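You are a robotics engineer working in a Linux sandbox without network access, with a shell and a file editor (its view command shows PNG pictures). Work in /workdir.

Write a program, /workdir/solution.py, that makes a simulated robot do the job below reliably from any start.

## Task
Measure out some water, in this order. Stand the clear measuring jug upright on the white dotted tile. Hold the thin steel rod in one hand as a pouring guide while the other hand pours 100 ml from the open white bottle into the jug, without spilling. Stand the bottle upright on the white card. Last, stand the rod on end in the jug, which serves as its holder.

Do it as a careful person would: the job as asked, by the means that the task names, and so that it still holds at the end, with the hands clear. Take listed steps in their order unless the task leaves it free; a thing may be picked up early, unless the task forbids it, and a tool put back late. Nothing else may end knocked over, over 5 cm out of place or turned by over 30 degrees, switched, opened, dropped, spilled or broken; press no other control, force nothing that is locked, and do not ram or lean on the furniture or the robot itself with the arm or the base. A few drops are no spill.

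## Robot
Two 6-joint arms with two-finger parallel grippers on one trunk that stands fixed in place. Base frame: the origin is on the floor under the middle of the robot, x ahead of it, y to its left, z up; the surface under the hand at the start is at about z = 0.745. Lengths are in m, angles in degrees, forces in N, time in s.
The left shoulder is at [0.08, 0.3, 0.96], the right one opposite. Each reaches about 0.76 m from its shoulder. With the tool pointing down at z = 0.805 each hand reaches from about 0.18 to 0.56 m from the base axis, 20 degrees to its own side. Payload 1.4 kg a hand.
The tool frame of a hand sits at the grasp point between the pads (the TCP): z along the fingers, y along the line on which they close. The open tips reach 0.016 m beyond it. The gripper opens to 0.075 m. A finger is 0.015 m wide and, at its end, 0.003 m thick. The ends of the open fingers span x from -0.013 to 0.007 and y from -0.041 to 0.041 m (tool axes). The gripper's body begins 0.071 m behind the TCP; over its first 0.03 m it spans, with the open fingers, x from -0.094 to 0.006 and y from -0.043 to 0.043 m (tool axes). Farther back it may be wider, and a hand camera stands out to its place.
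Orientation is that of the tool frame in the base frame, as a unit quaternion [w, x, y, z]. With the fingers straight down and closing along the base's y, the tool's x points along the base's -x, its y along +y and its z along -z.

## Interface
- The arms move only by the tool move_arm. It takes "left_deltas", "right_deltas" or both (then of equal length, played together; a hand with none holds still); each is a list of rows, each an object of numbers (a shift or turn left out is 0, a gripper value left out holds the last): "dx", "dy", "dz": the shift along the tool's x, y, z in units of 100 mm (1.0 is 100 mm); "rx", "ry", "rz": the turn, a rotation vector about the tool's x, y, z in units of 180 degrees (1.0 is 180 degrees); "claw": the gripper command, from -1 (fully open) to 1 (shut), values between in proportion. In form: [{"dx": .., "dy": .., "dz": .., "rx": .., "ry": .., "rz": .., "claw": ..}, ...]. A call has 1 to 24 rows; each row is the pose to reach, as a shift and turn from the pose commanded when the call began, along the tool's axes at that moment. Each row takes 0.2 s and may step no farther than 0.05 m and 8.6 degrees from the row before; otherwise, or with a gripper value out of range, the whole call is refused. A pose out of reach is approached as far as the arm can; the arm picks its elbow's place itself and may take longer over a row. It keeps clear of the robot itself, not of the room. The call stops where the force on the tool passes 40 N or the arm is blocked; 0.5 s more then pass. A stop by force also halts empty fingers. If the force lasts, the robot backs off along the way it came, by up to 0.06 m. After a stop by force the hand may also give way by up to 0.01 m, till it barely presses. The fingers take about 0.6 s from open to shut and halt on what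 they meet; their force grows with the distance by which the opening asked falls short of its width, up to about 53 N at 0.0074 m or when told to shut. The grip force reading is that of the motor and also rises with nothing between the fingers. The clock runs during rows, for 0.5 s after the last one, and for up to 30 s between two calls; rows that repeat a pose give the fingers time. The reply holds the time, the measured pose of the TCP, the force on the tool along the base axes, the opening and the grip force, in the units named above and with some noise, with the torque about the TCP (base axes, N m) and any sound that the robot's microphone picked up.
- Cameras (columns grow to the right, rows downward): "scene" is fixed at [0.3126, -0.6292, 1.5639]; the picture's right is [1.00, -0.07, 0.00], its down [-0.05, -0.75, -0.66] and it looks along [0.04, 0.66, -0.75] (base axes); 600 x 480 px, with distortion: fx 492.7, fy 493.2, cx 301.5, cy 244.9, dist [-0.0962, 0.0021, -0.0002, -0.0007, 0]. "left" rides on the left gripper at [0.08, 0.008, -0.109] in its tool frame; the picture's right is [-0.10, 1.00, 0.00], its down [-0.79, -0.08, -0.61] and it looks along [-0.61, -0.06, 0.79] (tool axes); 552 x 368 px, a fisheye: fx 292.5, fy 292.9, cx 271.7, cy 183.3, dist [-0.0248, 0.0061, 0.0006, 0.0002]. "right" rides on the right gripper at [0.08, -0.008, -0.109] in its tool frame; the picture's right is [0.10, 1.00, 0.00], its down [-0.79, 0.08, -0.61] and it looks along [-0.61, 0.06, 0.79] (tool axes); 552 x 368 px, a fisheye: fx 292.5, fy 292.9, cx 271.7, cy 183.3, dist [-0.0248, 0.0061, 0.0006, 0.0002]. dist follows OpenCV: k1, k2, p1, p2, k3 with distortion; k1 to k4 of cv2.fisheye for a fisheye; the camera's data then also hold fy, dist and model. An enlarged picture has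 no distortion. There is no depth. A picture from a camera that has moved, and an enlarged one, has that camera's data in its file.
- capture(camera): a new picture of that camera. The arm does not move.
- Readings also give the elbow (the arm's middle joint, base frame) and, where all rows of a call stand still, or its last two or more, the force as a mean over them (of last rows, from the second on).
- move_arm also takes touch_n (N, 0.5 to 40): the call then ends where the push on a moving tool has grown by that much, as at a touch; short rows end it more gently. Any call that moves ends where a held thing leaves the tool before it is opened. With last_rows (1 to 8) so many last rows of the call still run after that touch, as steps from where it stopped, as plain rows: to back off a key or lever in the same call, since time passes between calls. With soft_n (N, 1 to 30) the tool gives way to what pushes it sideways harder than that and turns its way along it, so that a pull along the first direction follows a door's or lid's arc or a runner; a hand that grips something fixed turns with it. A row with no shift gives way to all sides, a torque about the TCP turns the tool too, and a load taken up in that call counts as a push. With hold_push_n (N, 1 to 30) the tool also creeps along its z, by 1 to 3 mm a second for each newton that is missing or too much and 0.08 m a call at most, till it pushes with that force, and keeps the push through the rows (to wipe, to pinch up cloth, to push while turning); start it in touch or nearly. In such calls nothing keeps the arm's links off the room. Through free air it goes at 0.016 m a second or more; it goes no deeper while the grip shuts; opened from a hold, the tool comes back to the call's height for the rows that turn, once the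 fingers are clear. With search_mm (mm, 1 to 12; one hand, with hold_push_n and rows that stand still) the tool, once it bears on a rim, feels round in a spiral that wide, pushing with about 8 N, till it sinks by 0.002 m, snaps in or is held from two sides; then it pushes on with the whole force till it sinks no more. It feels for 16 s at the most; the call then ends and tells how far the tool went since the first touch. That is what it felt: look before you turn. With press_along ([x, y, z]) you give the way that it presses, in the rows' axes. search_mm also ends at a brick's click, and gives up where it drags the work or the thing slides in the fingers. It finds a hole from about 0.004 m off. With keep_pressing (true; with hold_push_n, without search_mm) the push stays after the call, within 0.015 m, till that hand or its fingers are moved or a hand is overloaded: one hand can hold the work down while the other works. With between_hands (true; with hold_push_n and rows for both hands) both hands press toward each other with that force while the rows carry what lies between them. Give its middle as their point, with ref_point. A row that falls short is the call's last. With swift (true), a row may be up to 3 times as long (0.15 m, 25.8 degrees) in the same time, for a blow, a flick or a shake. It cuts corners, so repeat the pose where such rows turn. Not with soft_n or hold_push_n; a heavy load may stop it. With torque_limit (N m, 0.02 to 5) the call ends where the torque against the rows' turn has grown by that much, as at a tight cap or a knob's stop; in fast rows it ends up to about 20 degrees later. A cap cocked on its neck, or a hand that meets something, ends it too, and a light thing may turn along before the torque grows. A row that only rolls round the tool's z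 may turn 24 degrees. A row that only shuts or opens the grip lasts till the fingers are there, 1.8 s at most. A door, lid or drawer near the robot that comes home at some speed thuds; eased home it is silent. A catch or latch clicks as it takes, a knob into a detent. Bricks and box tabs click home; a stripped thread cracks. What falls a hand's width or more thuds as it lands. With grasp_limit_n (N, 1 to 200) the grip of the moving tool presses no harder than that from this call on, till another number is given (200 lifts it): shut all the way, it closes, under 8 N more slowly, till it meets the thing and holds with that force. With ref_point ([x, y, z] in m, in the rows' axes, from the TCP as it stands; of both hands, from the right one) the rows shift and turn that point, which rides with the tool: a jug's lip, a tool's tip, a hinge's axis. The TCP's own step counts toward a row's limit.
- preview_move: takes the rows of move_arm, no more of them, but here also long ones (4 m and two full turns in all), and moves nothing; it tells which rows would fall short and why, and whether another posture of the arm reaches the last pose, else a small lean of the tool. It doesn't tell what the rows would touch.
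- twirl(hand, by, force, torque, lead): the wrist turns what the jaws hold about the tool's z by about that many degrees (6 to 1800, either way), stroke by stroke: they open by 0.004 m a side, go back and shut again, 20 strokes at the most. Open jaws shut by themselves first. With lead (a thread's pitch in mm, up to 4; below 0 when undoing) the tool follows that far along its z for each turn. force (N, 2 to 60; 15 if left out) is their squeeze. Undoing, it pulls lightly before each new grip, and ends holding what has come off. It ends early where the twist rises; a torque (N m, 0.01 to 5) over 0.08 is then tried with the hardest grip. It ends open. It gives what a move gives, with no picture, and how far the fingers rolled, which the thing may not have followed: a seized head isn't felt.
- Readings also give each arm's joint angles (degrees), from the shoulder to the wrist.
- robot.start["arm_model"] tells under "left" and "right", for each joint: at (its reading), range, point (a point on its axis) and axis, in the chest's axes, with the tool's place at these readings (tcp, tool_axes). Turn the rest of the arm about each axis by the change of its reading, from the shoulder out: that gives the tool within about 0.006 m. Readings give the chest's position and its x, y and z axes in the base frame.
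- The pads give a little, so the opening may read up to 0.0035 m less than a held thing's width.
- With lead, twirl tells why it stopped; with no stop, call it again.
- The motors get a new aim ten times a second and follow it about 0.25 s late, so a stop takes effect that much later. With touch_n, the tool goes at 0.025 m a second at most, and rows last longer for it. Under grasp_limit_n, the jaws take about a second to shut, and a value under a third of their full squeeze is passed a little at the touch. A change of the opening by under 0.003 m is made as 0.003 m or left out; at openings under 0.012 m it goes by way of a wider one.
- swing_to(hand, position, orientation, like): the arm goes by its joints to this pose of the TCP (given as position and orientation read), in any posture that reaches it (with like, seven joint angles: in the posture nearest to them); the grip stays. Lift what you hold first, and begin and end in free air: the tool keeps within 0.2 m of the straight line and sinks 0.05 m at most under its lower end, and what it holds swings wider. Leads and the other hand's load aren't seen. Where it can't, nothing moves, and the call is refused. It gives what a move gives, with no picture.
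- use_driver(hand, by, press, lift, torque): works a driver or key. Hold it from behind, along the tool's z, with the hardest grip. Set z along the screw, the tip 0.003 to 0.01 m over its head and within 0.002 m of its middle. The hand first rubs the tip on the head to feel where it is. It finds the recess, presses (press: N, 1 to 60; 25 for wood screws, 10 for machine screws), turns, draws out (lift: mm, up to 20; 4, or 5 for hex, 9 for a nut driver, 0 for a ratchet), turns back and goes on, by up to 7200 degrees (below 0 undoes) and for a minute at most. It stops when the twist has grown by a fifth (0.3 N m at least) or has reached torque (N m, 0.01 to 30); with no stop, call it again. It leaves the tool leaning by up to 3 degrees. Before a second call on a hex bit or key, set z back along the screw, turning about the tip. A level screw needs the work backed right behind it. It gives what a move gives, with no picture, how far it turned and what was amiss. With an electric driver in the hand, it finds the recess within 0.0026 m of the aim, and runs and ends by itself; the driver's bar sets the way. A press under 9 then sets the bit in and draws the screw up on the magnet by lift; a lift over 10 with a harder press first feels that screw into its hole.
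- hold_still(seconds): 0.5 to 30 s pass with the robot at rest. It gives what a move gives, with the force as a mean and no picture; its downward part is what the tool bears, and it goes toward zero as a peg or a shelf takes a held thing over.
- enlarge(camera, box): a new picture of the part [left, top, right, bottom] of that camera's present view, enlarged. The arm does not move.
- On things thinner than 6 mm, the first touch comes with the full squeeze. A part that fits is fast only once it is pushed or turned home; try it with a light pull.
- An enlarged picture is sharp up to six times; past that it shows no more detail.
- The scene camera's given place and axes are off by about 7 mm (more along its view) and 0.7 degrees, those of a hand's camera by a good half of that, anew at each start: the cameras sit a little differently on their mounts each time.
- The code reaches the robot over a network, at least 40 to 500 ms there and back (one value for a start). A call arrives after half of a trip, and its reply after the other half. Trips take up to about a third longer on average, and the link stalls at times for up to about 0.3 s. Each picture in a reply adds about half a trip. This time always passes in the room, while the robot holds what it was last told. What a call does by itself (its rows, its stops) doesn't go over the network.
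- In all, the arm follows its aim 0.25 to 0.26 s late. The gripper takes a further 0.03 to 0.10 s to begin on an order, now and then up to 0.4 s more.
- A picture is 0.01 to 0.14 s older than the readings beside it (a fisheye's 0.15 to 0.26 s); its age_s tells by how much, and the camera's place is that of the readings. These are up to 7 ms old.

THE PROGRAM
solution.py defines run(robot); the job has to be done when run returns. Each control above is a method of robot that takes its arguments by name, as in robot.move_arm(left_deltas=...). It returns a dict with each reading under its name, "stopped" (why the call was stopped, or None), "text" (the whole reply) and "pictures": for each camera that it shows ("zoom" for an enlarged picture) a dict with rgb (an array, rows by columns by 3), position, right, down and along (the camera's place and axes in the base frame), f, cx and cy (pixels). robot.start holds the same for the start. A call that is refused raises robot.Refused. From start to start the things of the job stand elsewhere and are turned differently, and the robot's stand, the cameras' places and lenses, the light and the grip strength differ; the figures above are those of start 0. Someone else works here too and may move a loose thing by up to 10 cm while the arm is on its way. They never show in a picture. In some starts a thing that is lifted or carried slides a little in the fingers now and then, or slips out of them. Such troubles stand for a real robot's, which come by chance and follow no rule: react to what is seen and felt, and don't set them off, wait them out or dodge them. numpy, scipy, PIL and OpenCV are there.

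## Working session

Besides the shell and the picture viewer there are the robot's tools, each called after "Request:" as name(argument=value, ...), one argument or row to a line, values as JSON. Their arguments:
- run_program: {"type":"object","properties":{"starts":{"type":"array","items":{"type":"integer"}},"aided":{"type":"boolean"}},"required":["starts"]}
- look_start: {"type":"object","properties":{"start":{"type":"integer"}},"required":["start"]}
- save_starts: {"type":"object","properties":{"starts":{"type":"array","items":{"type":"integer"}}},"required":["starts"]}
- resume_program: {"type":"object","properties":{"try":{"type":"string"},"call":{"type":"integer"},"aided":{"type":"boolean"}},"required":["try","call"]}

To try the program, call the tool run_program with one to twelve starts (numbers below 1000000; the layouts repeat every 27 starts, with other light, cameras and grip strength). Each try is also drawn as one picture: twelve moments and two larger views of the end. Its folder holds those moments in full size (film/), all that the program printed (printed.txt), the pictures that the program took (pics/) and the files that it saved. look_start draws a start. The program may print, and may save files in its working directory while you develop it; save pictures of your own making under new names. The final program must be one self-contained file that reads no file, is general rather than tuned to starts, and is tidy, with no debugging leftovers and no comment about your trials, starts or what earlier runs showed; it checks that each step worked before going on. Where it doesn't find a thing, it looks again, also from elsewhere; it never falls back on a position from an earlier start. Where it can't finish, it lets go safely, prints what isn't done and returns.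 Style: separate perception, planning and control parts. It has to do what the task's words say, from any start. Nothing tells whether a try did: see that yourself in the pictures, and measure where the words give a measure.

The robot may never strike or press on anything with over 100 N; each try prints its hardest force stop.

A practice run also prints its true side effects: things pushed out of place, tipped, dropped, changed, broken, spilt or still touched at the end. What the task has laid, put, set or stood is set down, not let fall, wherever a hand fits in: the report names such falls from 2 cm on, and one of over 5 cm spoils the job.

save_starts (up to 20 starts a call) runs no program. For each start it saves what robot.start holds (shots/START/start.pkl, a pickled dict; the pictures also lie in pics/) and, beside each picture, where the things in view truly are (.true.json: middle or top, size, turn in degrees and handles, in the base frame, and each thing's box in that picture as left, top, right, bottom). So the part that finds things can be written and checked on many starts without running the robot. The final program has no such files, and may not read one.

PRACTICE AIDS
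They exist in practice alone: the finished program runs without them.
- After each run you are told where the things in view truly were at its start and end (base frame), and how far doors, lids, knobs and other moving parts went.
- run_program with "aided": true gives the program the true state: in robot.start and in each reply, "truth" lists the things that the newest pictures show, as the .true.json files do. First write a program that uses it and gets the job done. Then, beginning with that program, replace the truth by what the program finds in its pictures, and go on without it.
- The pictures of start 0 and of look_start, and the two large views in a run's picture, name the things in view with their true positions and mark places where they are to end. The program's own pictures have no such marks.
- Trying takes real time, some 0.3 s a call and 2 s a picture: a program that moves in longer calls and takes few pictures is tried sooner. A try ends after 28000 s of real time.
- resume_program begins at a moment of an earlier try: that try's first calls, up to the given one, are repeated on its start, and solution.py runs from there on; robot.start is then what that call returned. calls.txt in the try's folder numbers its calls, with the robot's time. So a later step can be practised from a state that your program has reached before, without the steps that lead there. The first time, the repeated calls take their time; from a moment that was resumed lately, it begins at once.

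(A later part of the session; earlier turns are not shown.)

View /workdir/dev/a.png

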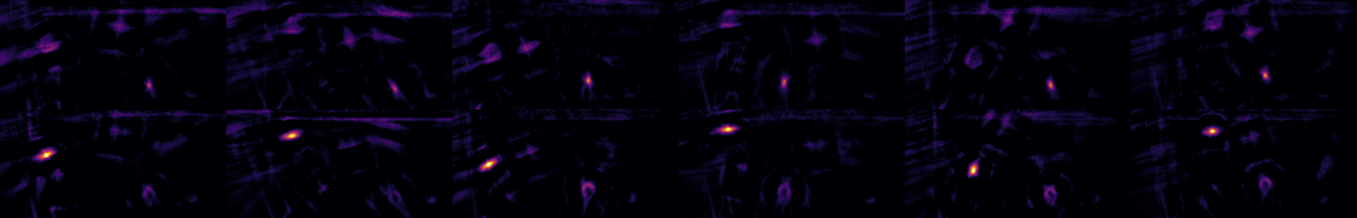

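```bash
cd /workdir && ls && wc -l src/* exp/* dev/* && cat mk.sh
```

```text
dev
exp
mk.sh
pics
runs
shots
solution.py
src
start0
      21 src/00_head.py
     100 src/10_geometry.py
     136 src/20_model.py
      53 src/25_things.py
     107 src/30_views.py
      99 src/32_tile.py
      71 src/34_outlines.py
     179 src/40_planning.py
     137 src/50_control.py
      95 exp/base.py
      65 exp/coll.py
      14 exp/e1.py
      19 exp/e2.py
      34 exp/e3.py
      87 exp/e4.py
      18 exp/e5.py
      28 exp/e6.py
      73 exp/lib4.py
      42 exp/tile.py
     919 dev/a.png
   19334 dev/b.png
    3521 dev/cal1.pkl
      17 dev/cal1.py
      36 dev/cal2.py
      30 dev/cal3.py
      33 dev/cal4.py
      26 dev/cal5.py
       5 dev/cal6.py
      15 dev/cal7.py
      23 dev/cal8.py
      32 dev/common.py
      15 dev/j1.py
      25 dev/k0.py
      12 dev/k1.py
      54 dev/lib.py
      29 dev/m1.py
      13 dev/o1.py
   12476 dev/ov0.png
   12601 dev/ov1.png
   13205 dev/ov2.png
      11 dev/overview.py
      32 dev/plan0.py
      19 dev/plan1.py
      20 dev/plan2.py
      34 dev/rec.py
      25 dev/room.py
     421 dev/sight.pkl
      15 dev/t1.py
      18 dev/v1.py
   64394 total
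#!/bin/bash
# usage: mk.sh [extra files...]  -> solution.py (dev build with recorder)
cd /workdir; cat src/[0-5]*.py "$@" dev/rec.py > solution.py; python3 -c "import ast;ast.parse(open('solution.py').read())"
```

```bash
cd /workdir && cat src/00_head.py src/10_geometry.py src/20_model.py src/25_things.py src/30_views.py
```

```text
"""Measure 100 ml of water into a jug, with a steel rod as a pouring guide.

Parts: geometry, arm model, perception, planning, control, and the job itself.
Lengths are in metres and angles in radians; poses are 4 x 4 matrices in the base frame.
"""
import math
from dataclasses import dataclass, field

import cv2
import numpy as np
from scipy import ndimage
from scipy.optimize import least_squares
from scipy.spatial.transform import Rotation

rad = np.radians


class Trouble(Exception):
    """A step did not work out."""


# ======================================================================================
# Geometry
# ======================================================================================

UP = np.array([0.0, 0.0, 1.0])
X, Y, Z = 0, 1, 2


def norm(v):
    return np.linalg.norm(v, axis=-1)


def unit(v):
    v = np.asarray(v, float)
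    return v / np.maximum(norm(v), 1e-12)[..., None]


def wrap(angle):
    return (angle + math.pi) % (2 * math.pi) - math.pi


def heading(angle):
    """Level unit vector(s) at this angle from the x axis."""
    return np.stack([np.cos(angle), np.sin(angle), np.zeros_like(angle, float)], -1)


def shift(v):
    v = np.asarray(v, float)
    out = np.broadcast_to(np.eye(4), v.shape[:-1] + (4, 4)).copy()
    out[..., :3, 3] = v
    return out


def turn(axis, angle):
    """Rotation(s) about a coordinate axis."""
    out = np.broadcast_to(np.eye(4), np.shape(angle) + (4, 4)).copy()
    j, k = (axis + 1) % 3, (axis + 2) % 3
    out[..., j, j] = out[..., k, k] = np.cos(angle)
    out[..., k, j] = np.sin(angle)
    out[..., j, k] = -np.sin(angle)
    return out


def twist(rotation_vector, translation=(0.0, 0.0, 0.0)):
    out = shift(translation)
    out[:3, :3] = cv2.Rodrigues(np.asarray(rotation_vector, float))[0]
    return out


def rotation_vector(pose):
    return Rotation.from_matrix(pose[..., :3, :3]).as_rotvec()


def yaw_of(pose):
    return math.atan2(pose[1, 0], pose[0, 0])


def inverse(pose):
    return np.linalg.inv(pose)


def apply(pose, points):
    return np.asarray(points, float) @ pose[:3, :3].T + pose[:3, 3]


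def difference(a, b):
    """Turn and shift that take pose b to pose a, along the base axes."""
    return rotation_vector(a @ inverse(b)), a[..., :3, 3] - b[..., :3, 3]


def blend(a, b, share):
    spin, way = difference(b, a)
    out = twist(spin * share) @ a
    out[:3, 3] = a[:3, 3] + way * share
    return out


def line(a, b, step=0.01, swing=rad(3)):
    """Poses along the straight way from a to b, without a itself."""
    spin, way = difference(b, a)
    count = max(1, math.ceil(max(norm(way) / step, norm(spin) / swing)))
    return np.array([blend(a, b, (i + 1) / count) for i in range(count)])


def grid(*axes):
    """All combinations of the given values, one flat array for each axis."""
    return [a.ravel() for a in np.meshgrid(*axes, indexing="ij")]


def ring(centre, radius, count=24):
    return np.asarray(centre, float) + radius * heading(np.arange(count) * 2 * math.pi / count)


def sheet(pose, reach, step):
    """Square array of points in the xy plane of this pose."""
    ticks = np.arange(-round(reach / step), round(reach / step) + 1) * step
    x, y = np.meshgrid(ticks, ticks)
    return apply(pose, np.stack([x, y, 0 * x], -1))


# ======================================================================================
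# Arm model
# ======================================================================================

SIDES = {"left": 1, "right": -1}
FULL_GAP = 0.075
# Joints: base yaw, shoulder, elbow, wrist pitch, wrist yaw, roll.
JOINT_PLACES = np.array([[0, 0, 0], [0.02, 0, 0], [0, 0, 0.264], [0.245, 0, 0.06], [0.074, 0, 0], [0, 0, 0]])
JOINT_AXES = (Z, Y, Y, Y, Z, X)
JOINT_ZEROS = np.array([0, 0, math.pi / 2, 0, 0, 0])
# The limits keep away from the stretched elbow and from the wrist's singular posture.
JOINT_LOW = rad([-140, -84, 34, -85, -77, -116])
JOINT_HIGH = rad([140, 114, 171, 85, 77, 116])
FLANGE_TO_TOOL = turn(Y, math.pi / 2) @ shift([0.044, 0, 0.1663])
LINK_MASSES = ((1, (0, 0, 0.13), 1.4), (2, (0.12, 0, 0.055), 1.0), (3, (0.06, 0, 0.05), 0.45),
               (4, (0, 0, 0), 0.4), (5, (-0.044, 0, -0.1), 0.7))
JOINT_FLEX = rad([0, 0.036, 0, 0.39, 0, 0])  # per N m
JOINT_PLAY = rad([0, 0.21, 0.2, 0.12, 0.17, 0])
# Expected size of the errors: base turn and shift, joint zeros, camera turn and shift.
ERROR_SIZES = np.r_[rad([0.3, 1, 0.6]), 0.014, 0.004, 0.004, rad([0.1, 0.6, 0.8, 3, 2, 3]),
                    rad([0.3, 0.3, 0.3]), 0.003, 0.003, 0.005]


def tool_pose(position, azimuth, pitch, roll=0.0):
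    """Tool that points towards the azimuth, pitched down; at roll 0 its camera is on the lower side."""
    return shift(position) @ turn(Z, azimuth) @ turn(Y, pitch) @ turn(X, roll) @ turn(Y, math.pi / 2)


def link_frames(base, joints):
    """Frames of the six links, the last being the tool: (..., 6, 4, 4)."""
    joints = np.asarray(joints) - JOINT_ZEROS
    frames, frame = [], base
    for i in range(6):
        frame = frame @ shift(JOINT_PLACES[i]) @ turn(JOINT_AXES[i], joints[..., i])
        frames.append(frame)
    frames[-1] = frames[-1] @ FLANGE_TO_TOOL
    return np.stack(frames, -3)


def solve_joints(base, tool):
    """Closed-form inverse kinematics with the elbow up; NaN where the arm is too short."""
    flange = inverse(base) @ tool @ inverse(FLANGE_TO_TOOL)
    yaw = np.arctan2(flange[..., 1, 3], flange[..., 0, 3])
    flange = turn(Z, -yaw) @ flange
    pitch = np.arctan2(-flange[..., 2, 0], flange[..., 0, 0])
    wrist_yaw = np.arcsin(np.clip(flange[..., 1, 0], -1, 1))
    rest = turn(Z, -wrist_yaw) @ turn(Y, -pitch) @ flange
    roll = np.arctan2(rest[..., 2, 1], rest[..., 1, 1])
    out = flange[..., 0, 3] - JOINT_PLACES[1, 0] - JOINT_PLACES[4, 0] * np.cos(pitch)
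    high = flange[..., 2, 3] + JOINT_PLACES[4, 0] * np.sin(pitch)
    upper, fore = norm(JOINT_PLACES[2]), norm(JOINT_PLACES[3])
    cosine = (out ** 2 + high ** 2 - upper ** 2 - fore ** 2) / (2 * upper * fore)
    bend = np.arccos(np.where(np.abs(cosine) <= 1, cosine, np.nan))
    shoulder = np.arctan2(out, high) - np.arctan2(fore * np.sin(bend), upper + fore * np.cos(bend))
    elbow = bend + math.atan2(JOINT_PLACES[3, 2], JOINT_PLACES[3, 0])
    return np.stack([yaw, shoulder, elbow, wrap(pitch - shoulder - elbow + math.pi / 2), wrist_yaw, roll], -1)


class ArmModel:
    """Relates what an arm reads to where it truly is."""

    def __init__(self, name, camera_mount):
        self.name = name
        self.read_base = shift([0.06, 0.3 * SIDES[name], 0.96])
        self.read_mount = camera_mount
        self.set_errors(np.zeros(len(ERROR_SIZES)))

    def set_errors(self, errors):
        self.errors = errors
        self.base = self.read_base @ twist(errors[0:3], errors[3:6])
        self.zeros = errors[6:12]
        self.mount = self.read_mount @ twist(errors[12:15], errors[15:18])

    def sag(self, joints):
        frames = link_frames(self.read_base, joints)
        torque = np.zeros(np.shape(joints))
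        for link, centre, mass in LINK_MASSES:
            place = frames[..., link, :3, :3] @ np.array(centre, float) + frames[..., link, :3, 3]
            for i in range(1, min(link, 4) + 1):
                moment = np.cross(place - frames[..., i, :3, 3], -9.81 * mass * UP)
                torque[..., i] += (moment * frames[..., i, :3, JOINT_AXES[i]]).sum(-1)
        return JOINT_FLEX * torque + JOINT_PLAY * np.tanh(torque / 0.08)

    def true_joints(self, read_tool):
        joints = solve_joints(self.read_base, read_tool)
        return joints + self.zeros + self.sag(joints)

    def read_tool(self, joints):
        joints = joints - self.zeros
        return link_frames(self.read_base, joints - self.sag(joints))[..., 5, :, :]

    def frames(self, joints):
        return link_frames(self.base, joints)

    def tool(self, joints):
        return self.frames(joints)[..., 5, :, :]

    def solve(self, tool):
        return solve_joints(self.base, tool)

    def slack(self, joints):
        """Angle left to the nearest joint limit; negative if out of reach."""
        joints = joints - self.zeros
        return np.nan_to_num(np.minimum(joints - JOINT_LOW, JOINT_HIGH - joints).min(-1), nan=-1.0)


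def calibrate(models, sightings):
    """Fit the arms' errors to sightings of the tile's dots, each a view and the pose found in it.

    Returns the pose of the dots, up to a half turn, and each sighting's misfit.
    """
    first = sightings[0][1]
    joints, in_camera = [], []
    for view, pose in sightings:
        read = solve_joints(view.model.read_base, view.read_tool)
        joints.append(read + view.model.sag(read))
        in_camera.append(inverse(view.pose) @ pose @ turn(Z, 0.0 if pose[:3, 0] @ first[:3, 0] > 0 else math.pi))
    joints, in_camera = np.array(joints), np.array(in_camera)

    def dots_pose(values):
        return shift([values[-3], values[-2], TILE_TOP]) @ turn(Z, values[-1])

    def misfits(values):
        rows = np.zeros((len(sightings), 6))
        for model, errors in zip(models, values[:-3].reshape(len(models), -1)):
            model.set_errors(errors * ERROR_SIZES)
            own = np.array([view.model is model for view, _ in sightings])
            spin, way = difference(model.tool(joints[own] + model.zeros) @ model.mount @ in_camera[own], dots_pose(values))
            rows[own] = np.c_[spin / rad(0.13), way / 0.0007]
        return rows

    guess = np.r_[np.zeros(len(ERROR_SIZES) * len(models)), first[:2, 3], yaw_of(first)]
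    values = least_squares(lambda v: np.r_[misfits(v).ravel(), v[:-3]], guess, x_scale="jac").x
    return dots_pose(values), np.sqrt((misfits(values) ** 2).mean(1))


# ======================================================================================
# The things. Each has its frame at the middle of its foot; the rod's is at its middle.
# ======================================================================================

BENCH = 0.745
TILE_TOP = BENCH + 0.016
CARD_TOP = BENCH + 0.002
CARD_SIZE = np.array([0.127, 0.076])
CAP_RADIUS = 0.018

# The jug's x axis points to its handle.
JUG_HEIGHT, JUG_FOOT, JUG_RIM = 0.145, 0.0495, 0.06
JUG_TAPER = math.atan2(JUG_RIM - JUG_FOOT, JUG_HEIGHT)
JUG_OUTLINE = np.array([(0, 0), (JUG_FOOT, 0), (JUG_RIM, JUG_HEIGHT)])
JUG_FITTINGS = np.array([(-0.06, 0, 0.136, 0.012), (0.068, 0, 0.133, 0.011), (0.082, 0, 0.133, 0.011)]
                        + [(0.094, 0, z, 0.012) for z in np.linspace(0.038, 0.128, 7)])

BOTTLE_HEIGHT, BOTTLE_RADIUS, BOTTLE_LIP = 0.188, 0.034, 0.015
BOTTLE_BALLS = np.array([(0, 0, z, 0.035) for z in np.linspace(0.035, 0.124, 5)]
                        + [(0, 0, 0.15, 0.022), (0, 0, 0.172, 0.018)]
                        + [(0.024 * math.cos(a), 0.024 * math.sin(a), 0.011, 0.011) for a in np.arange(8) * math.pi / 4])

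# The rod's x axis points from its thick end to its thin end.
ROD_LENGTH = 0.15
ROD_BALLS = np.array([(x, 0, 0, 0.0095 if x < -0.04 else 0.007) for x in np.linspace(-0.067, 0.069, 13)])


def jug_radius(height):
    return JUG_FOOT + height * math.tan(JUG_TAPER)


def jug_balls():
    wall = [(*point, 0.012) for z in (0.012, 0.05, 0.09, 0.133) for point in ring([0, 0, z], jug_radius(z) - 0.01, 14)]
    return np.vstack([wall, JUG_FITTINGS])


def placed(pose, balls):
    return np.c_[apply(pose, balls[:, :3]), balls[:, 3]]


@dataclass
class Scene:
    """Where things were last seen."""
    bench_edge: float = 0.19
    poses: dict = field(default_factory=dict)

    def __getitem__(self, name):
        return self.poses[name]

    def place(self, name):
        return self.poses[name][:3, 3]


# ======================================================================================
# Perception: pictures
# ======================================================================================

def gripper_outlines(gap):
    """Convex pieces of the gripper that its own camera sees, in the tool frame."""
    pieces = [[(x, y, z) for x in (-0.094, 0.006) for y in (-0.047, 0.047) for z in (-0.1, -0.062)]]
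    for side in (-1, 1):
        shape = [(0.006, 0, 0.016), (-0.008, 0, 0.016), (0.006, 0.005, 0.016), (0.006, 0.011, -0.012),
                 (0.006, 0.027, -0.048), (0.006, 0.028, -0.07), (0.006, -0.001, -0.07), (-0.05, -0.001, -0.04)]
        pieces.append([(x, side * (gap / 2 + y), z) for x, y, z in shape])
    return [np.array(piece) for piece in pieces]


class View:
    """A picture from a hand's camera, with the camera's true pose."""

    def __init__(self, picture, model, gap):
        self.rgb = picture["rgb"]
        self.size = np.array(self.rgb.shape[1::-1])
        self.focal = np.array([picture["f"], picture.get("fy", picture["f"])])
        self.centre = np.array([picture["cx"], picture["cy"]])
        self.fisheye = np.array(picture["dist"], float) if picture.get("model") == "fisheye" else None
        self.model, self.gap, self.fields = model, gap, {}
        self.read_tool = camera_pose(picture) @ inverse(model.read_mount)
        self.locate()

    def locate(self):
        self.tool = self.model.tool(self.model.true_joints(self.read_tool))
        self.pose = self.tool @ self.model.mount
        self.eye = self.pose[:3, 3]
        self.free = np.ones(self.rgb.shape[:2], np.uint8)
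        for piece in gripper_outlines(self.gap):
            self.hide(apply(self.tool, piece), 0.002)

    def hide(self, points, margin=0.0):
        """Mark the convex outline of these points as not to be used."""
        pixels = self.project(points)
        if np.isfinite(pixels).all():
            outline = cv2.convexHull(np.clip(pixels, -5000, 5000).astype(np.int32))
            width = round(2 * margin * self.focal[0] / norm(points.mean(0) - self.eye))
            cv2.fillConvexPoly(self.free, outline, 0)
            cv2.polylines(self.free, [outline], True, 0, max(1, min(width, 100)))

    def project(self, points):
        local = (np.asarray(points, float) - self.eye) @ self.pose[:3, :3]
        if self.fisheye is None:
            scale = 1 / np.where(local[..., 2] > 0.005, local[..., 2], np.nan)
        else:
            off_axis = norm(local[..., :2]) + 1e-12
            angle = np.arctan2(off_axis, local[..., 2])
            scale = angle * np.polyval([*self.fisheye[::-1], 1], np.minimum(angle, 1.6) ** 2) / off_axis
        return self.centre + self.focal * local[..., :2] * scale[..., None]

    def normalised(self, pixels):
        flat = (np.asarray(pixels, float).reshape(-1, 2) - self.centre) / self.focal
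        if self.fisheye is None:
            return flat
        return cv2.fisheye.undistortPoints(flat[:, None], np.eye(3), self.fisheye)[:, 0]

    def rays(self, pixels):
        flat = self.normalised(pixels)
        return unit(np.c_[flat, np.ones(len(flat))] @ self.pose[:3, :3].T)

    def on_level(self, pixels, height):
        rays = self.rays(pixels)
        return self.eye + rays * ((height - self.eye[2]) / rays[:, 2:])

    def usable(self, pixels):
        inside = ((pixels >= 1) & (pixels <= self.size - 2)).all(-1)
        if self.fisheye is not None:
            inside &= norm(pixels - self.centre) < 1.02 * self.focal[0]
        index = np.where(inside[..., None], pixels + 0.5, 0).astype(int)
        return inside & (self.free[index[..., 1], index[..., 0]] > 0)

    def box_round(self, points):
        """Square part of this picture that holds the points, as far as they are in it."""
        pixels = np.clip(self.project(points), 0, self.size)
        low, high = np.nanmin(pixels, 0), np.nanmax(pixels, 0)
        side = int(np.clip((high - low).max(), self.size[0] / 6, self.size[1]))
        corner = np.clip((low + high - side) / 2, 0, self.size - side).astype(int)
        return [int(v) for v in (*corner, *(corner + side))]


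def camera_pose(picture):
    pose = shift(picture["position"])
    pose[:3, :3] = Rotation.from_matrix(np.array([picture["right"], picture["down"], picture["along"]]).T).as_matrix()
    return pose


def sample(image, pixels):
    """Bilinear look-up in an image at an array of pixel positions."""
    flat = np.nan_to_num(pixels, nan=-1.0).astype(np.float32).reshape(-1, 2)
    count = len(flat)
    flat = np.pad(flat, ((0, -count % 1024), (0, 0))).reshape(-1, 1024, 2)
    values = cv2.remap(image, flat, None, cv2.INTER_LINEAR, borderMode=cv2.BORDER_REPLICATE)
    return values.reshape((-1,) + image.shape[2:])[:count].reshape(pixels.shape[:-1] + image.shape[2:])


def blur(image, sigma):
    return cv2.GaussianBlur(image, (0, 0), sigma)


def grey(view):
    return view.rgb.astype(np.float32).mean(2)
```

```bash
cd /workdir && cat src/32_tile.py src/34_outlines.py src/40_planning.py
```

```text
# ======================================================================================
# Perception: the tile
# ======================================================================================

DOT_PITCH, DOT_RADIUS = 0.012, 0.0023
TILE_DOTS = np.array([[(i - 3) * DOT_PITCH, (j - 2.5) * DOT_PITCH, 0] for i in range(7) for j in range(6)])
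TILE_MIDDLE = np.array([0, -0.0085, 0])  # from the middle of the dots, towards the lettering


def dark_spots(view, near, reach=0.12, step=0.0005):
    """Places, level with the tile's top, of spots that look like its dots."""
    points = sheet(shift([near[0], near[1], TILE_TOP]), reach, step)
    pixels = view.project(points)
    light = blur(np.log(sample(grey(view), pixels) + 10), 0.7 * DOT_RADIUS / step)
    xx, yy, xy = (cv2.Sobel(light, cv2.CV_32F, *order, scale=0.25) for order in ((2, 0), (0, 2), (1, 1)))
    strength = ((xx + yy) / 2 - np.hypot((xx - yy) / 2, xy)) * (DOT_RADIUS / step) ** 2
    peaks = (strength == cv2.dilate(strength, np.ones((13, 13)))) & (strength > 0.03) & view.usable(pixels)
    return points[peaks][np.argsort(-strength[peaks])[:150]]


def dot_lattice(spots):
    """Places of all of TILE_DOTS, up to a half turn, if enough of the spots lie in that pattern."""
    places = spots[:, :2]
    apart = norm(places[:, None] - places)
    for seed in np.argsort(np.abs(np.sort(apart, 1)[:, 1:5] - DOT_PITCH).sum(1))[:15]:
        steps = places[np.argsort(apart[seed])[1:5]] - places[seed]
        areas = steps[0, 0] * steps[:, 1] - steps[0, 1] * steps[:, 0]
        if not 0.6 < areas.max() / DOT_PITCH ** 2 < 1.6:
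            continue
        cells = (places - places[seed]) @ np.linalg.inv(np.array([steps[0], steps[areas.argmax()]]))
        for reach, slack in ((1, 0.25), (2, 0.25), (3, 0.15), (6, 0.12), (6, 0.1)):
            whole = np.round(cells)
            fits = (np.abs(cells - whole).max(1) < slack) & (np.abs(whole).max(1) <= reach)
            mapping = cv2.findHomography(places[fits], whole[fits])[0] if fits.sum() >= 6 else None
            if mapping is None:
                break
            cells = cv2.perspectiveTransform(places[None], mapping)[0]
        else:
            pattern = TILE_DOTS[:, :2] / DOT_PITCH + [3, 2.5]
            trials = np.array([turned + [i, j] for turned in (pattern, pattern[:, ::-1] * [-1, 1])
                               for i in range(-6, 7) for j in range(-6, 7)])
            counts = (norm(trials[:, :, None] - whole[fits]) < 0.1).any(2).sum(1)
            second, best = np.argsort(counts)[-2:]
            if counts[best] >= max(30, counts[second] + 3):
                found = cv2.perspectiveTransform(trials[best][None], np.linalg.inv(mapping))[0]
                return np.c_[found, spots[0, 2] + 0 * found[:, 0]]
    return None


def dot_offsets(image, pixels_of):
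    """How far each dot lies from where it is expected, and how dark it is against the tile.

    pixels_of gives the pixels at which points in the frame of the dots are expected.
    """
    window = sheet(np.eye(4), 0.0048, 0.0003).reshape(-1, 3)
    window = window[norm(window) < 0.0048]
    rim = norm(window) > 0.0038
    plane = np.c_[window[:, :2], np.ones(len(window))]
    light = sample(image, pixels_of(TILE_DOTS[:, None] + window))
    dark = 1 - light / np.maximum(light[:, rim] @ np.linalg.pinv(plane[rim]).T @ plane.T, 1)
    depth = np.percentile(dark, 93, axis=1, keepdims=True)
    weight = np.clip(dark / np.maximum(depth, 1e-3), 0.25, 0.75) - 0.25 + 1e-9
    offsets = weight @ window / weight.sum(1, keepdims=True)
    inside = norm(window - offsets[:, None]) < DOT_RADIUS
    is_round = np.abs(2 * weight - inside).sum(1) < 0.5 * inside.sum(1)
    return offsets, np.where(is_round, depth[:, 0], 0)


def pose_from_dots(view, dots, pixels):
    flat = view.normalised(pixels)
    _, spin, way = cv2.solvePnP(dots, flat, np.eye(3), None, flags=cv2.SOLVEPNP_IPPE)
    spin, way = cv2.solvePnPRefineLM(dots, flat, np.eye(3), None, spin, way)
    return view.pose @ twist(spin.ravel(), way.ravel())


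def find_dots(view, near):
    """Pose of the tile's dots, up to a half turn, or None."""
    spots = dark_spots(view, near)
    dots = dot_lattice(spots) if len(spots) >= 30 else None
    if dots is None:
        return None
    pose, image = pose_from_dots(view, TILE_DOTS, view.project(dots)), grey(view)
    for slack in (0.001, 0.0004, 0.00025):
        offsets, depth = dot_offsets(image, lambda points: view.project(apply(pose, points)))
        pixels = view.project(apply(pose, TILE_DOTS + offsets))
        good = (depth > 0.05) & (norm(offsets) < slack) & view.usable(pixels)
        if good.sum() < 28:
            return None
        pose = pose_from_dots(view, TILE_DOTS[good], pixels[good])
    return pose


def lettering_evidence(view, dots):
    """Positive if the tile reaches farther beyond its dots on the side of TILE_MIDDLE than on the other."""
    strips = np.array([[(x, y, 0) for x in np.linspace(-0.04, 0.04, 17)] for y in (-0.055, 0.055)])
    light = np.median(sample(grey(view), view.project(apply(dots, strips))), 1)
    return math.log((light[0] + 1) / (light[1] + 1))


# ======================================================================================
# Perception: matching the outlines of round things
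# ======================================================================================

def edge_field(view, spread):
    """Direction of the edges as a doubled angle, faint edges counting almost as much as strong ones."""
    if spread not in view.fields:
        light = blur(np.log(grey(view) + 12), 1.0 if view.fisheye is not None else 1.5)
        dx, dy = cv2.Scharr(light, cv2.CV_32F, 1, 0), cv2.Scharr(light, cv2.CV_32F, 0, 1)
        power = dx * dx + dy * dy
        noise = 10 * np.percentile(power[view.free > 0], 35) + 1e-6
        view.fields[spread] = blur(np.dstack([dx * dx - dy * dy, 2 * dx * dy]) / (power + noise)[..., None], spread)
    return view.fields[spread]


@dataclass
class Lathe:
    """A thing that is round about its z axis."""
    sides: tuple  # straight stretches of its outline: radius, height, radius, height, number of points
    rims: tuple = ()  # circles: radius, height, number of points, whether the far half shows too

    def outline(self, eyes):
        """Points (n, m, 3) on the outline seen from these places, and the outline's direction there."""
        distance, azimuth = norm(eyes[:, :2])[:, None], np.arctan2(eyes[:, 1], eyes[:, 0])[:, None]
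        points, tangents = [], []
        for r0, z0, r1, z1, count in self.sides:
            slope, share = (r1 - r0) / (z1 - z0), (np.arange(count) + 0.5)[:, None] / count
            half = np.arccos(np.clip((r0 + slope * (eyes[:, 2:] - z0)) / distance, -1, 1))
            for out in (heading(azimuth - half), heading(azimuth + half)):
                points.append((r0 + share * (r1 - r0)) * out + (z0 + share * (z1 - z0)) * UP)
                tangents.append(np.broadcast_to(slope * out + UP, points[-1].shape))
        for radius, height, count, whole in self.rims:
            angles = azimuth + ((np.arange(count) + 0.5) / count - 0.5) * (2 * math.pi if whole else rad(140))
            points.append(radius * heading(angles) + height * UP)
            tangents.append(heading(angles + math.pi / 2))
        return np.concatenate(points, 1), np.concatenate(tangents, 1)


def edge_match(view, points, tangents, blur_size):
    """For each row of points: the summed agreement with the picture's edges, and how many points show."""
    pixels = view.project(points)
    along = np.nan_to_num(unit(view.project(points + 0.001 * tangents) - pixels))
    spread = blur_size * view.focal[0] / norm(points.reshape(-1, 3).mean(0) - view.eye)
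    edges = sample(edge_field(view, max(0.5, 2 ** (round(2 * math.log2(spread)) / 2))), pixels)
    match = edges[..., 0] * (along[..., 1] ** 2 - along[..., 0] ** 2) - edges[..., 1] * 2 * along[..., 0] * along[..., 1]
    shows = view.usable(pixels)
    return (match * shows).sum(-1), shows.sum(-1)


def outline_score(shape, poses, views, blur_size):
    """Mean agreement of the pictures with the shape at each of the poses; what is hidden counts against it."""
    total, shown = 0.0, 0
    for view in views:
        turns, places = poses[:, :3, :3], poses[:, :3, 3]
        points, tangents = shape.outline(((view.eye - places)[:, None] @ turns)[:, 0])
        back = np.swapaxes(turns, 1, 2)
        match, count = edge_match(view, points @ back + places[:, None], tangents @ back, blur_size)
        total, shown = total + match, shown + count
    return total / (shown + 0.25 * points.shape[1] * math.sqrt(len(views)))


def refine(score, guess, reach, rounds=7, count=150):
    """Narrow down on the values that score best. score takes rows of values and the share of the reach left."""
    random, guess, reach = np.random.default_rng(0), np.array(guess, float), np.array(reach, float)
    for share in 0.62 ** np.arange(rounds):
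        trials = guess + np.vstack([0 * reach, share * reach * random.uniform(-1, 1, (count, len(guess)))])
        scores = score(trials, share)
        guess = trials[np.argsort(-scores)[:max(1, round(6 - 5 * share))]].mean(0)
    return guess, scores.max()


# ======================================================================================
# Planning: free space
# ======================================================================================

# The arm as balls (x, y, z, radius) in the frames of its links.
LINK_BALLS = {1: [(0, 0, z, 0.038) for z in (0.1, 0.16, 0.22)],
              2: [(0, 0, 0, 0.05), (0.04, 0, 0.05, 0.045)] + [(x, 0, 0.06, 0.036) for x in (0.09, 0.14, 0.19, 0.245)],
              3: [(0.04, 0, 0.03, 0.035), (0.074, 0, 0.065, 0.04)]}
PALM_BALLS = ([(-0.044, 0, z, 0.032) for z in (-0.166, -0.135, -0.105)]
              + [(0.09, 0, -0.122, 0.023), (0.055, 0, -0.122, 0.01), (0.02, 0, -0.122, 0.01)]
              + [(x, y, -0.08, 0.019) for x in (-0.011, -0.044, -0.077) for y in (-0.027, 0, 0.027)])
FINGER_BALLS = [(0, 0.002, 0.01, 0.007), (-0.003, 0.004, -0.002, 0.009), (-0.006, 0.006, -0.016, 0.012),
                (-0.006, 0.011, -0.036, 0.014), (-0.027, 0.008, -0.03, 0.014), (-0.006, 0.014, -0.055, 0.016),
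                (-0.035, 0.014, -0.052, 0.016), (-0.06, 0.016, -0.052, 0.013), (-0.085, 0.018, -0.053, 0.011)]


def hand_balls(gap):
    return np.array(PALM_BALLS + [(x, side * (gap / 2 + y), z, r) for side in (-1, 1) for x, y, z, r in FINGER_BALLS])


def arm_balls(model, joints, hand):
    """Centres (..., n, 3) and radii of the balls that stand for the arm and for the hand with its load."""
    frames = model.frames(joints)
    centres, radii = [], []
    for link, balls in [*LINK_BALLS.items(), (5, hand)]:
        balls, frame = np.array(balls, float), frames[..., link, :, :]
        centres.append(balls[:, :3] @ np.swapaxes(frame[..., :3, :3], -1, -2) + frame[..., None, :3, 3])
        radii.append(balls[:, 3])
    return np.concatenate(centres, -2), np.concatenate(radii)


def block(low, high):
    """An obstacle is a function that gives the distance of points from it."""
    middle, half = (np.array(high) + low) / 2, (np.array(high) - low) / 2

    def distance(points):
        out = np.abs(points - middle) - half
        return norm(np.maximum(out, 0)) + np.minimum(out.max(-1), 0)
    return distance


def post(place, radius, top):
    def distance(points):
        out = np.stack([norm(points[..., :2] - place[:2]) - radius, points[..., 2] - top], -1)
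        return norm(np.maximum(out, 0)) + np.minimum(out.max(-1), 0)
    return distance


def cluster(balls):
    centres, radii = balls[:, :3], balls[:, 3]

    def distance(points):
        square = (points ** 2).sum(-1)[..., None] - 2 * points @ centres.T + (centres ** 2).sum(-1)
        return (np.sqrt(np.maximum(square, 0)) - radii).min(-1)
    return distance


def shell(pose, outline):
    """A thin wall that comes from turning an outline of (radius, height) points about the z axis."""
    back, starts, steps = inverse(pose), outline[:-1], np.diff(outline, axis=0)

    def distance(points):
        local = apply(back, points)
        off = np.stack([norm(local[..., :2]), local[..., 2]], -1)[..., None, :] - starts
        share = np.clip((off * steps).sum(-1) / (steps ** 2).sum(-1), 0, 1)
        return norm(off - share[..., None] * steps).min(-1)
    return distance


def widened(obstacle, margin):
    return lambda points: obstacle(points) - margin


def bench_top(points):
    return points[..., 2] - BENCH


def furniture(bench_edge):
    """The robot's stand and mast, and the wall and the wall cupboard behind the bench's front edge."""
    return [block([-0.08, -0.44, 0], [0.175, 0.44, 0.86]), post(np.array([-0.047, 0]), 0.035, 2.0),
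            block([bench_edge + 0.44, -2, 0], [2, 2, 2]), block([bench_edge + 0.2, -0.08, 1.145], [2, 2, 2])]


def obstacles(scene, without=()):
    out = [bench_top, *furniture(scene.bench_edge)]
    for name, pose in scene.poses.items():
        if name in without:
            continue
        if name == "jug":
            out += [shell(pose, JUG_OUTLINE), cluster(placed(pose, JUG_FITTINGS))]
        elif name == "bottle":
            out.append(widened(cluster(placed(pose, BOTTLE_BALLS)), 0.005))
        elif name == "rod":
            out.append(cluster(placed(pose, ROD_BALLS)))
        elif name in ("tile", "cap"):
            out.append(post(pose[:3, 3], 0.07 if name == "tile" else CAP_RADIUS, TILE_TOP))
    return out


class Space:
    """What one arm, with a given hand and load, may do among obstacles."""

    def __init__(self, model, hand, obstacles):
        self.model, self.hand, self.obstacles = model, hand, obstacles
        self.random = np.random.default_rng(0)

    def clearance(self, joints):
        """Distance from the nearest obstacle; negative where the posture is out of reach."""
        joints = np.asarray(joints)
        reached = self.model.slack(joints) >= 0
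        out = np.full(joints.shape[:-1], -1.0)
        if reached.any():
            centres, radii = arm_balls(self.model, joints[reached], self.hand)
            out[reached] = np.min([(obstacle(centres) - radii).min(-1) for obstacle in self.obstacles], 0)
        return out

    def room(self, tools):
        """How much room there is at these poses of the tool, both from obstacles and from joint limits."""
        joints = self.model.solve(tools)
        return np.minimum(self.clearance(joints), 0.2 * self.model.slack(joints))

    def room_along(self, *poses):
        path = np.concatenate([line(a, b, 0.015, rad(6)) for a, b in zip(poses, poses[1:])])
        return self.room(path).min()

    def route(self, start, goal, margin=0.025):
        """Joint postures that lead from start to goal, or None."""
        start = np.clip(start, JOINT_LOW + self.model.zeros + 1e-6, JOINT_HIGH + self.model.zeros - 1e-6)
        ends = self.clearance([start, goal]) - 0.002

        def free(a, b):
            joints = np.linspace(a, b, int(np.abs(b - a).max() / 0.04) + 2)
            allowed = [end + 0.04 * np.abs(joints - at).max(1) for end, at in zip(ends, (start, goal))]
            return (self.clearance(joints) >= np.minimum(margin, np.minimum(*allowed))).all()

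        if free(start, goal):
            return [goal]
        spread = self.random.uniform(0.1, 0.9, (500, 1))
        stops = start + (goal - start) * self.random.uniform(0, 1, (500, 1)) + spread * self.random.normal(size=(500, 6))
        stops = stops[self.clearance(stops) >= margin]
        stops = stops[np.argsort(norm(stops - start) + norm(stops - goal))]
        early, late = [], []
        for stop in stops:
            leaves, arrives = free(start, stop), free(stop, goal)
            if leaves and arrives:
                return [stop, goal]
            early += [stop] * bool(leaves)
            late += [stop] * bool(arrives)
        for first in early[:20]:
            for second in late[:20]:
                if free(first, second):
                    return [first, second, goal]
        return None

    def viewpoints(self, target, radius, distances, elevations, margin=0.03):
        """Postures from which a ball round the target shows whole, beyond the fingertips."""
        count = 6000
        distance, elevation = self.random.uniform(*distances, count), self.random.uniform(*elevations, count)
        azimuth, spin = self.random.uniform(-math.pi, math.pi, (2, count))
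        spare = np.maximum(rad(14) - radius / distance, 0)
        across, down = self.random.uniform(-0.4, 0.4, count), rad(-22) + spare * self.random.uniform(-1, 1, count)
        cameras = (tool_pose(target, azimuth, elevation, spin) @ shift(np.outer(-distance, UP))
                   @ turn(Y, -across) @ turn(X, down))
        joints = self.model.solve(cameras @ inverse(self.model.mount))
        return joints[self.clearance(joints) >= margin]


def varied(postures, start, count):
    """Postures as unlike each other as may be, in an order that makes for short ways."""
    chosen = [postures[norm(postures - start).argmin()]]
    weights = np.array([1, 1.5, 1.5, 1.2, 1.2, 0.6])
    while len(chosen) < count:
        chosen.append(postures[np.min([norm((postures - c) * weights) for c in chosen], 0).argmax()])
    tour = [start]
    while chosen:
        tour.append(chosen.pop(int(np.argmin([np.abs(c - tour[-1]).max() for c in chosen]))))
    return tour[1:]
```

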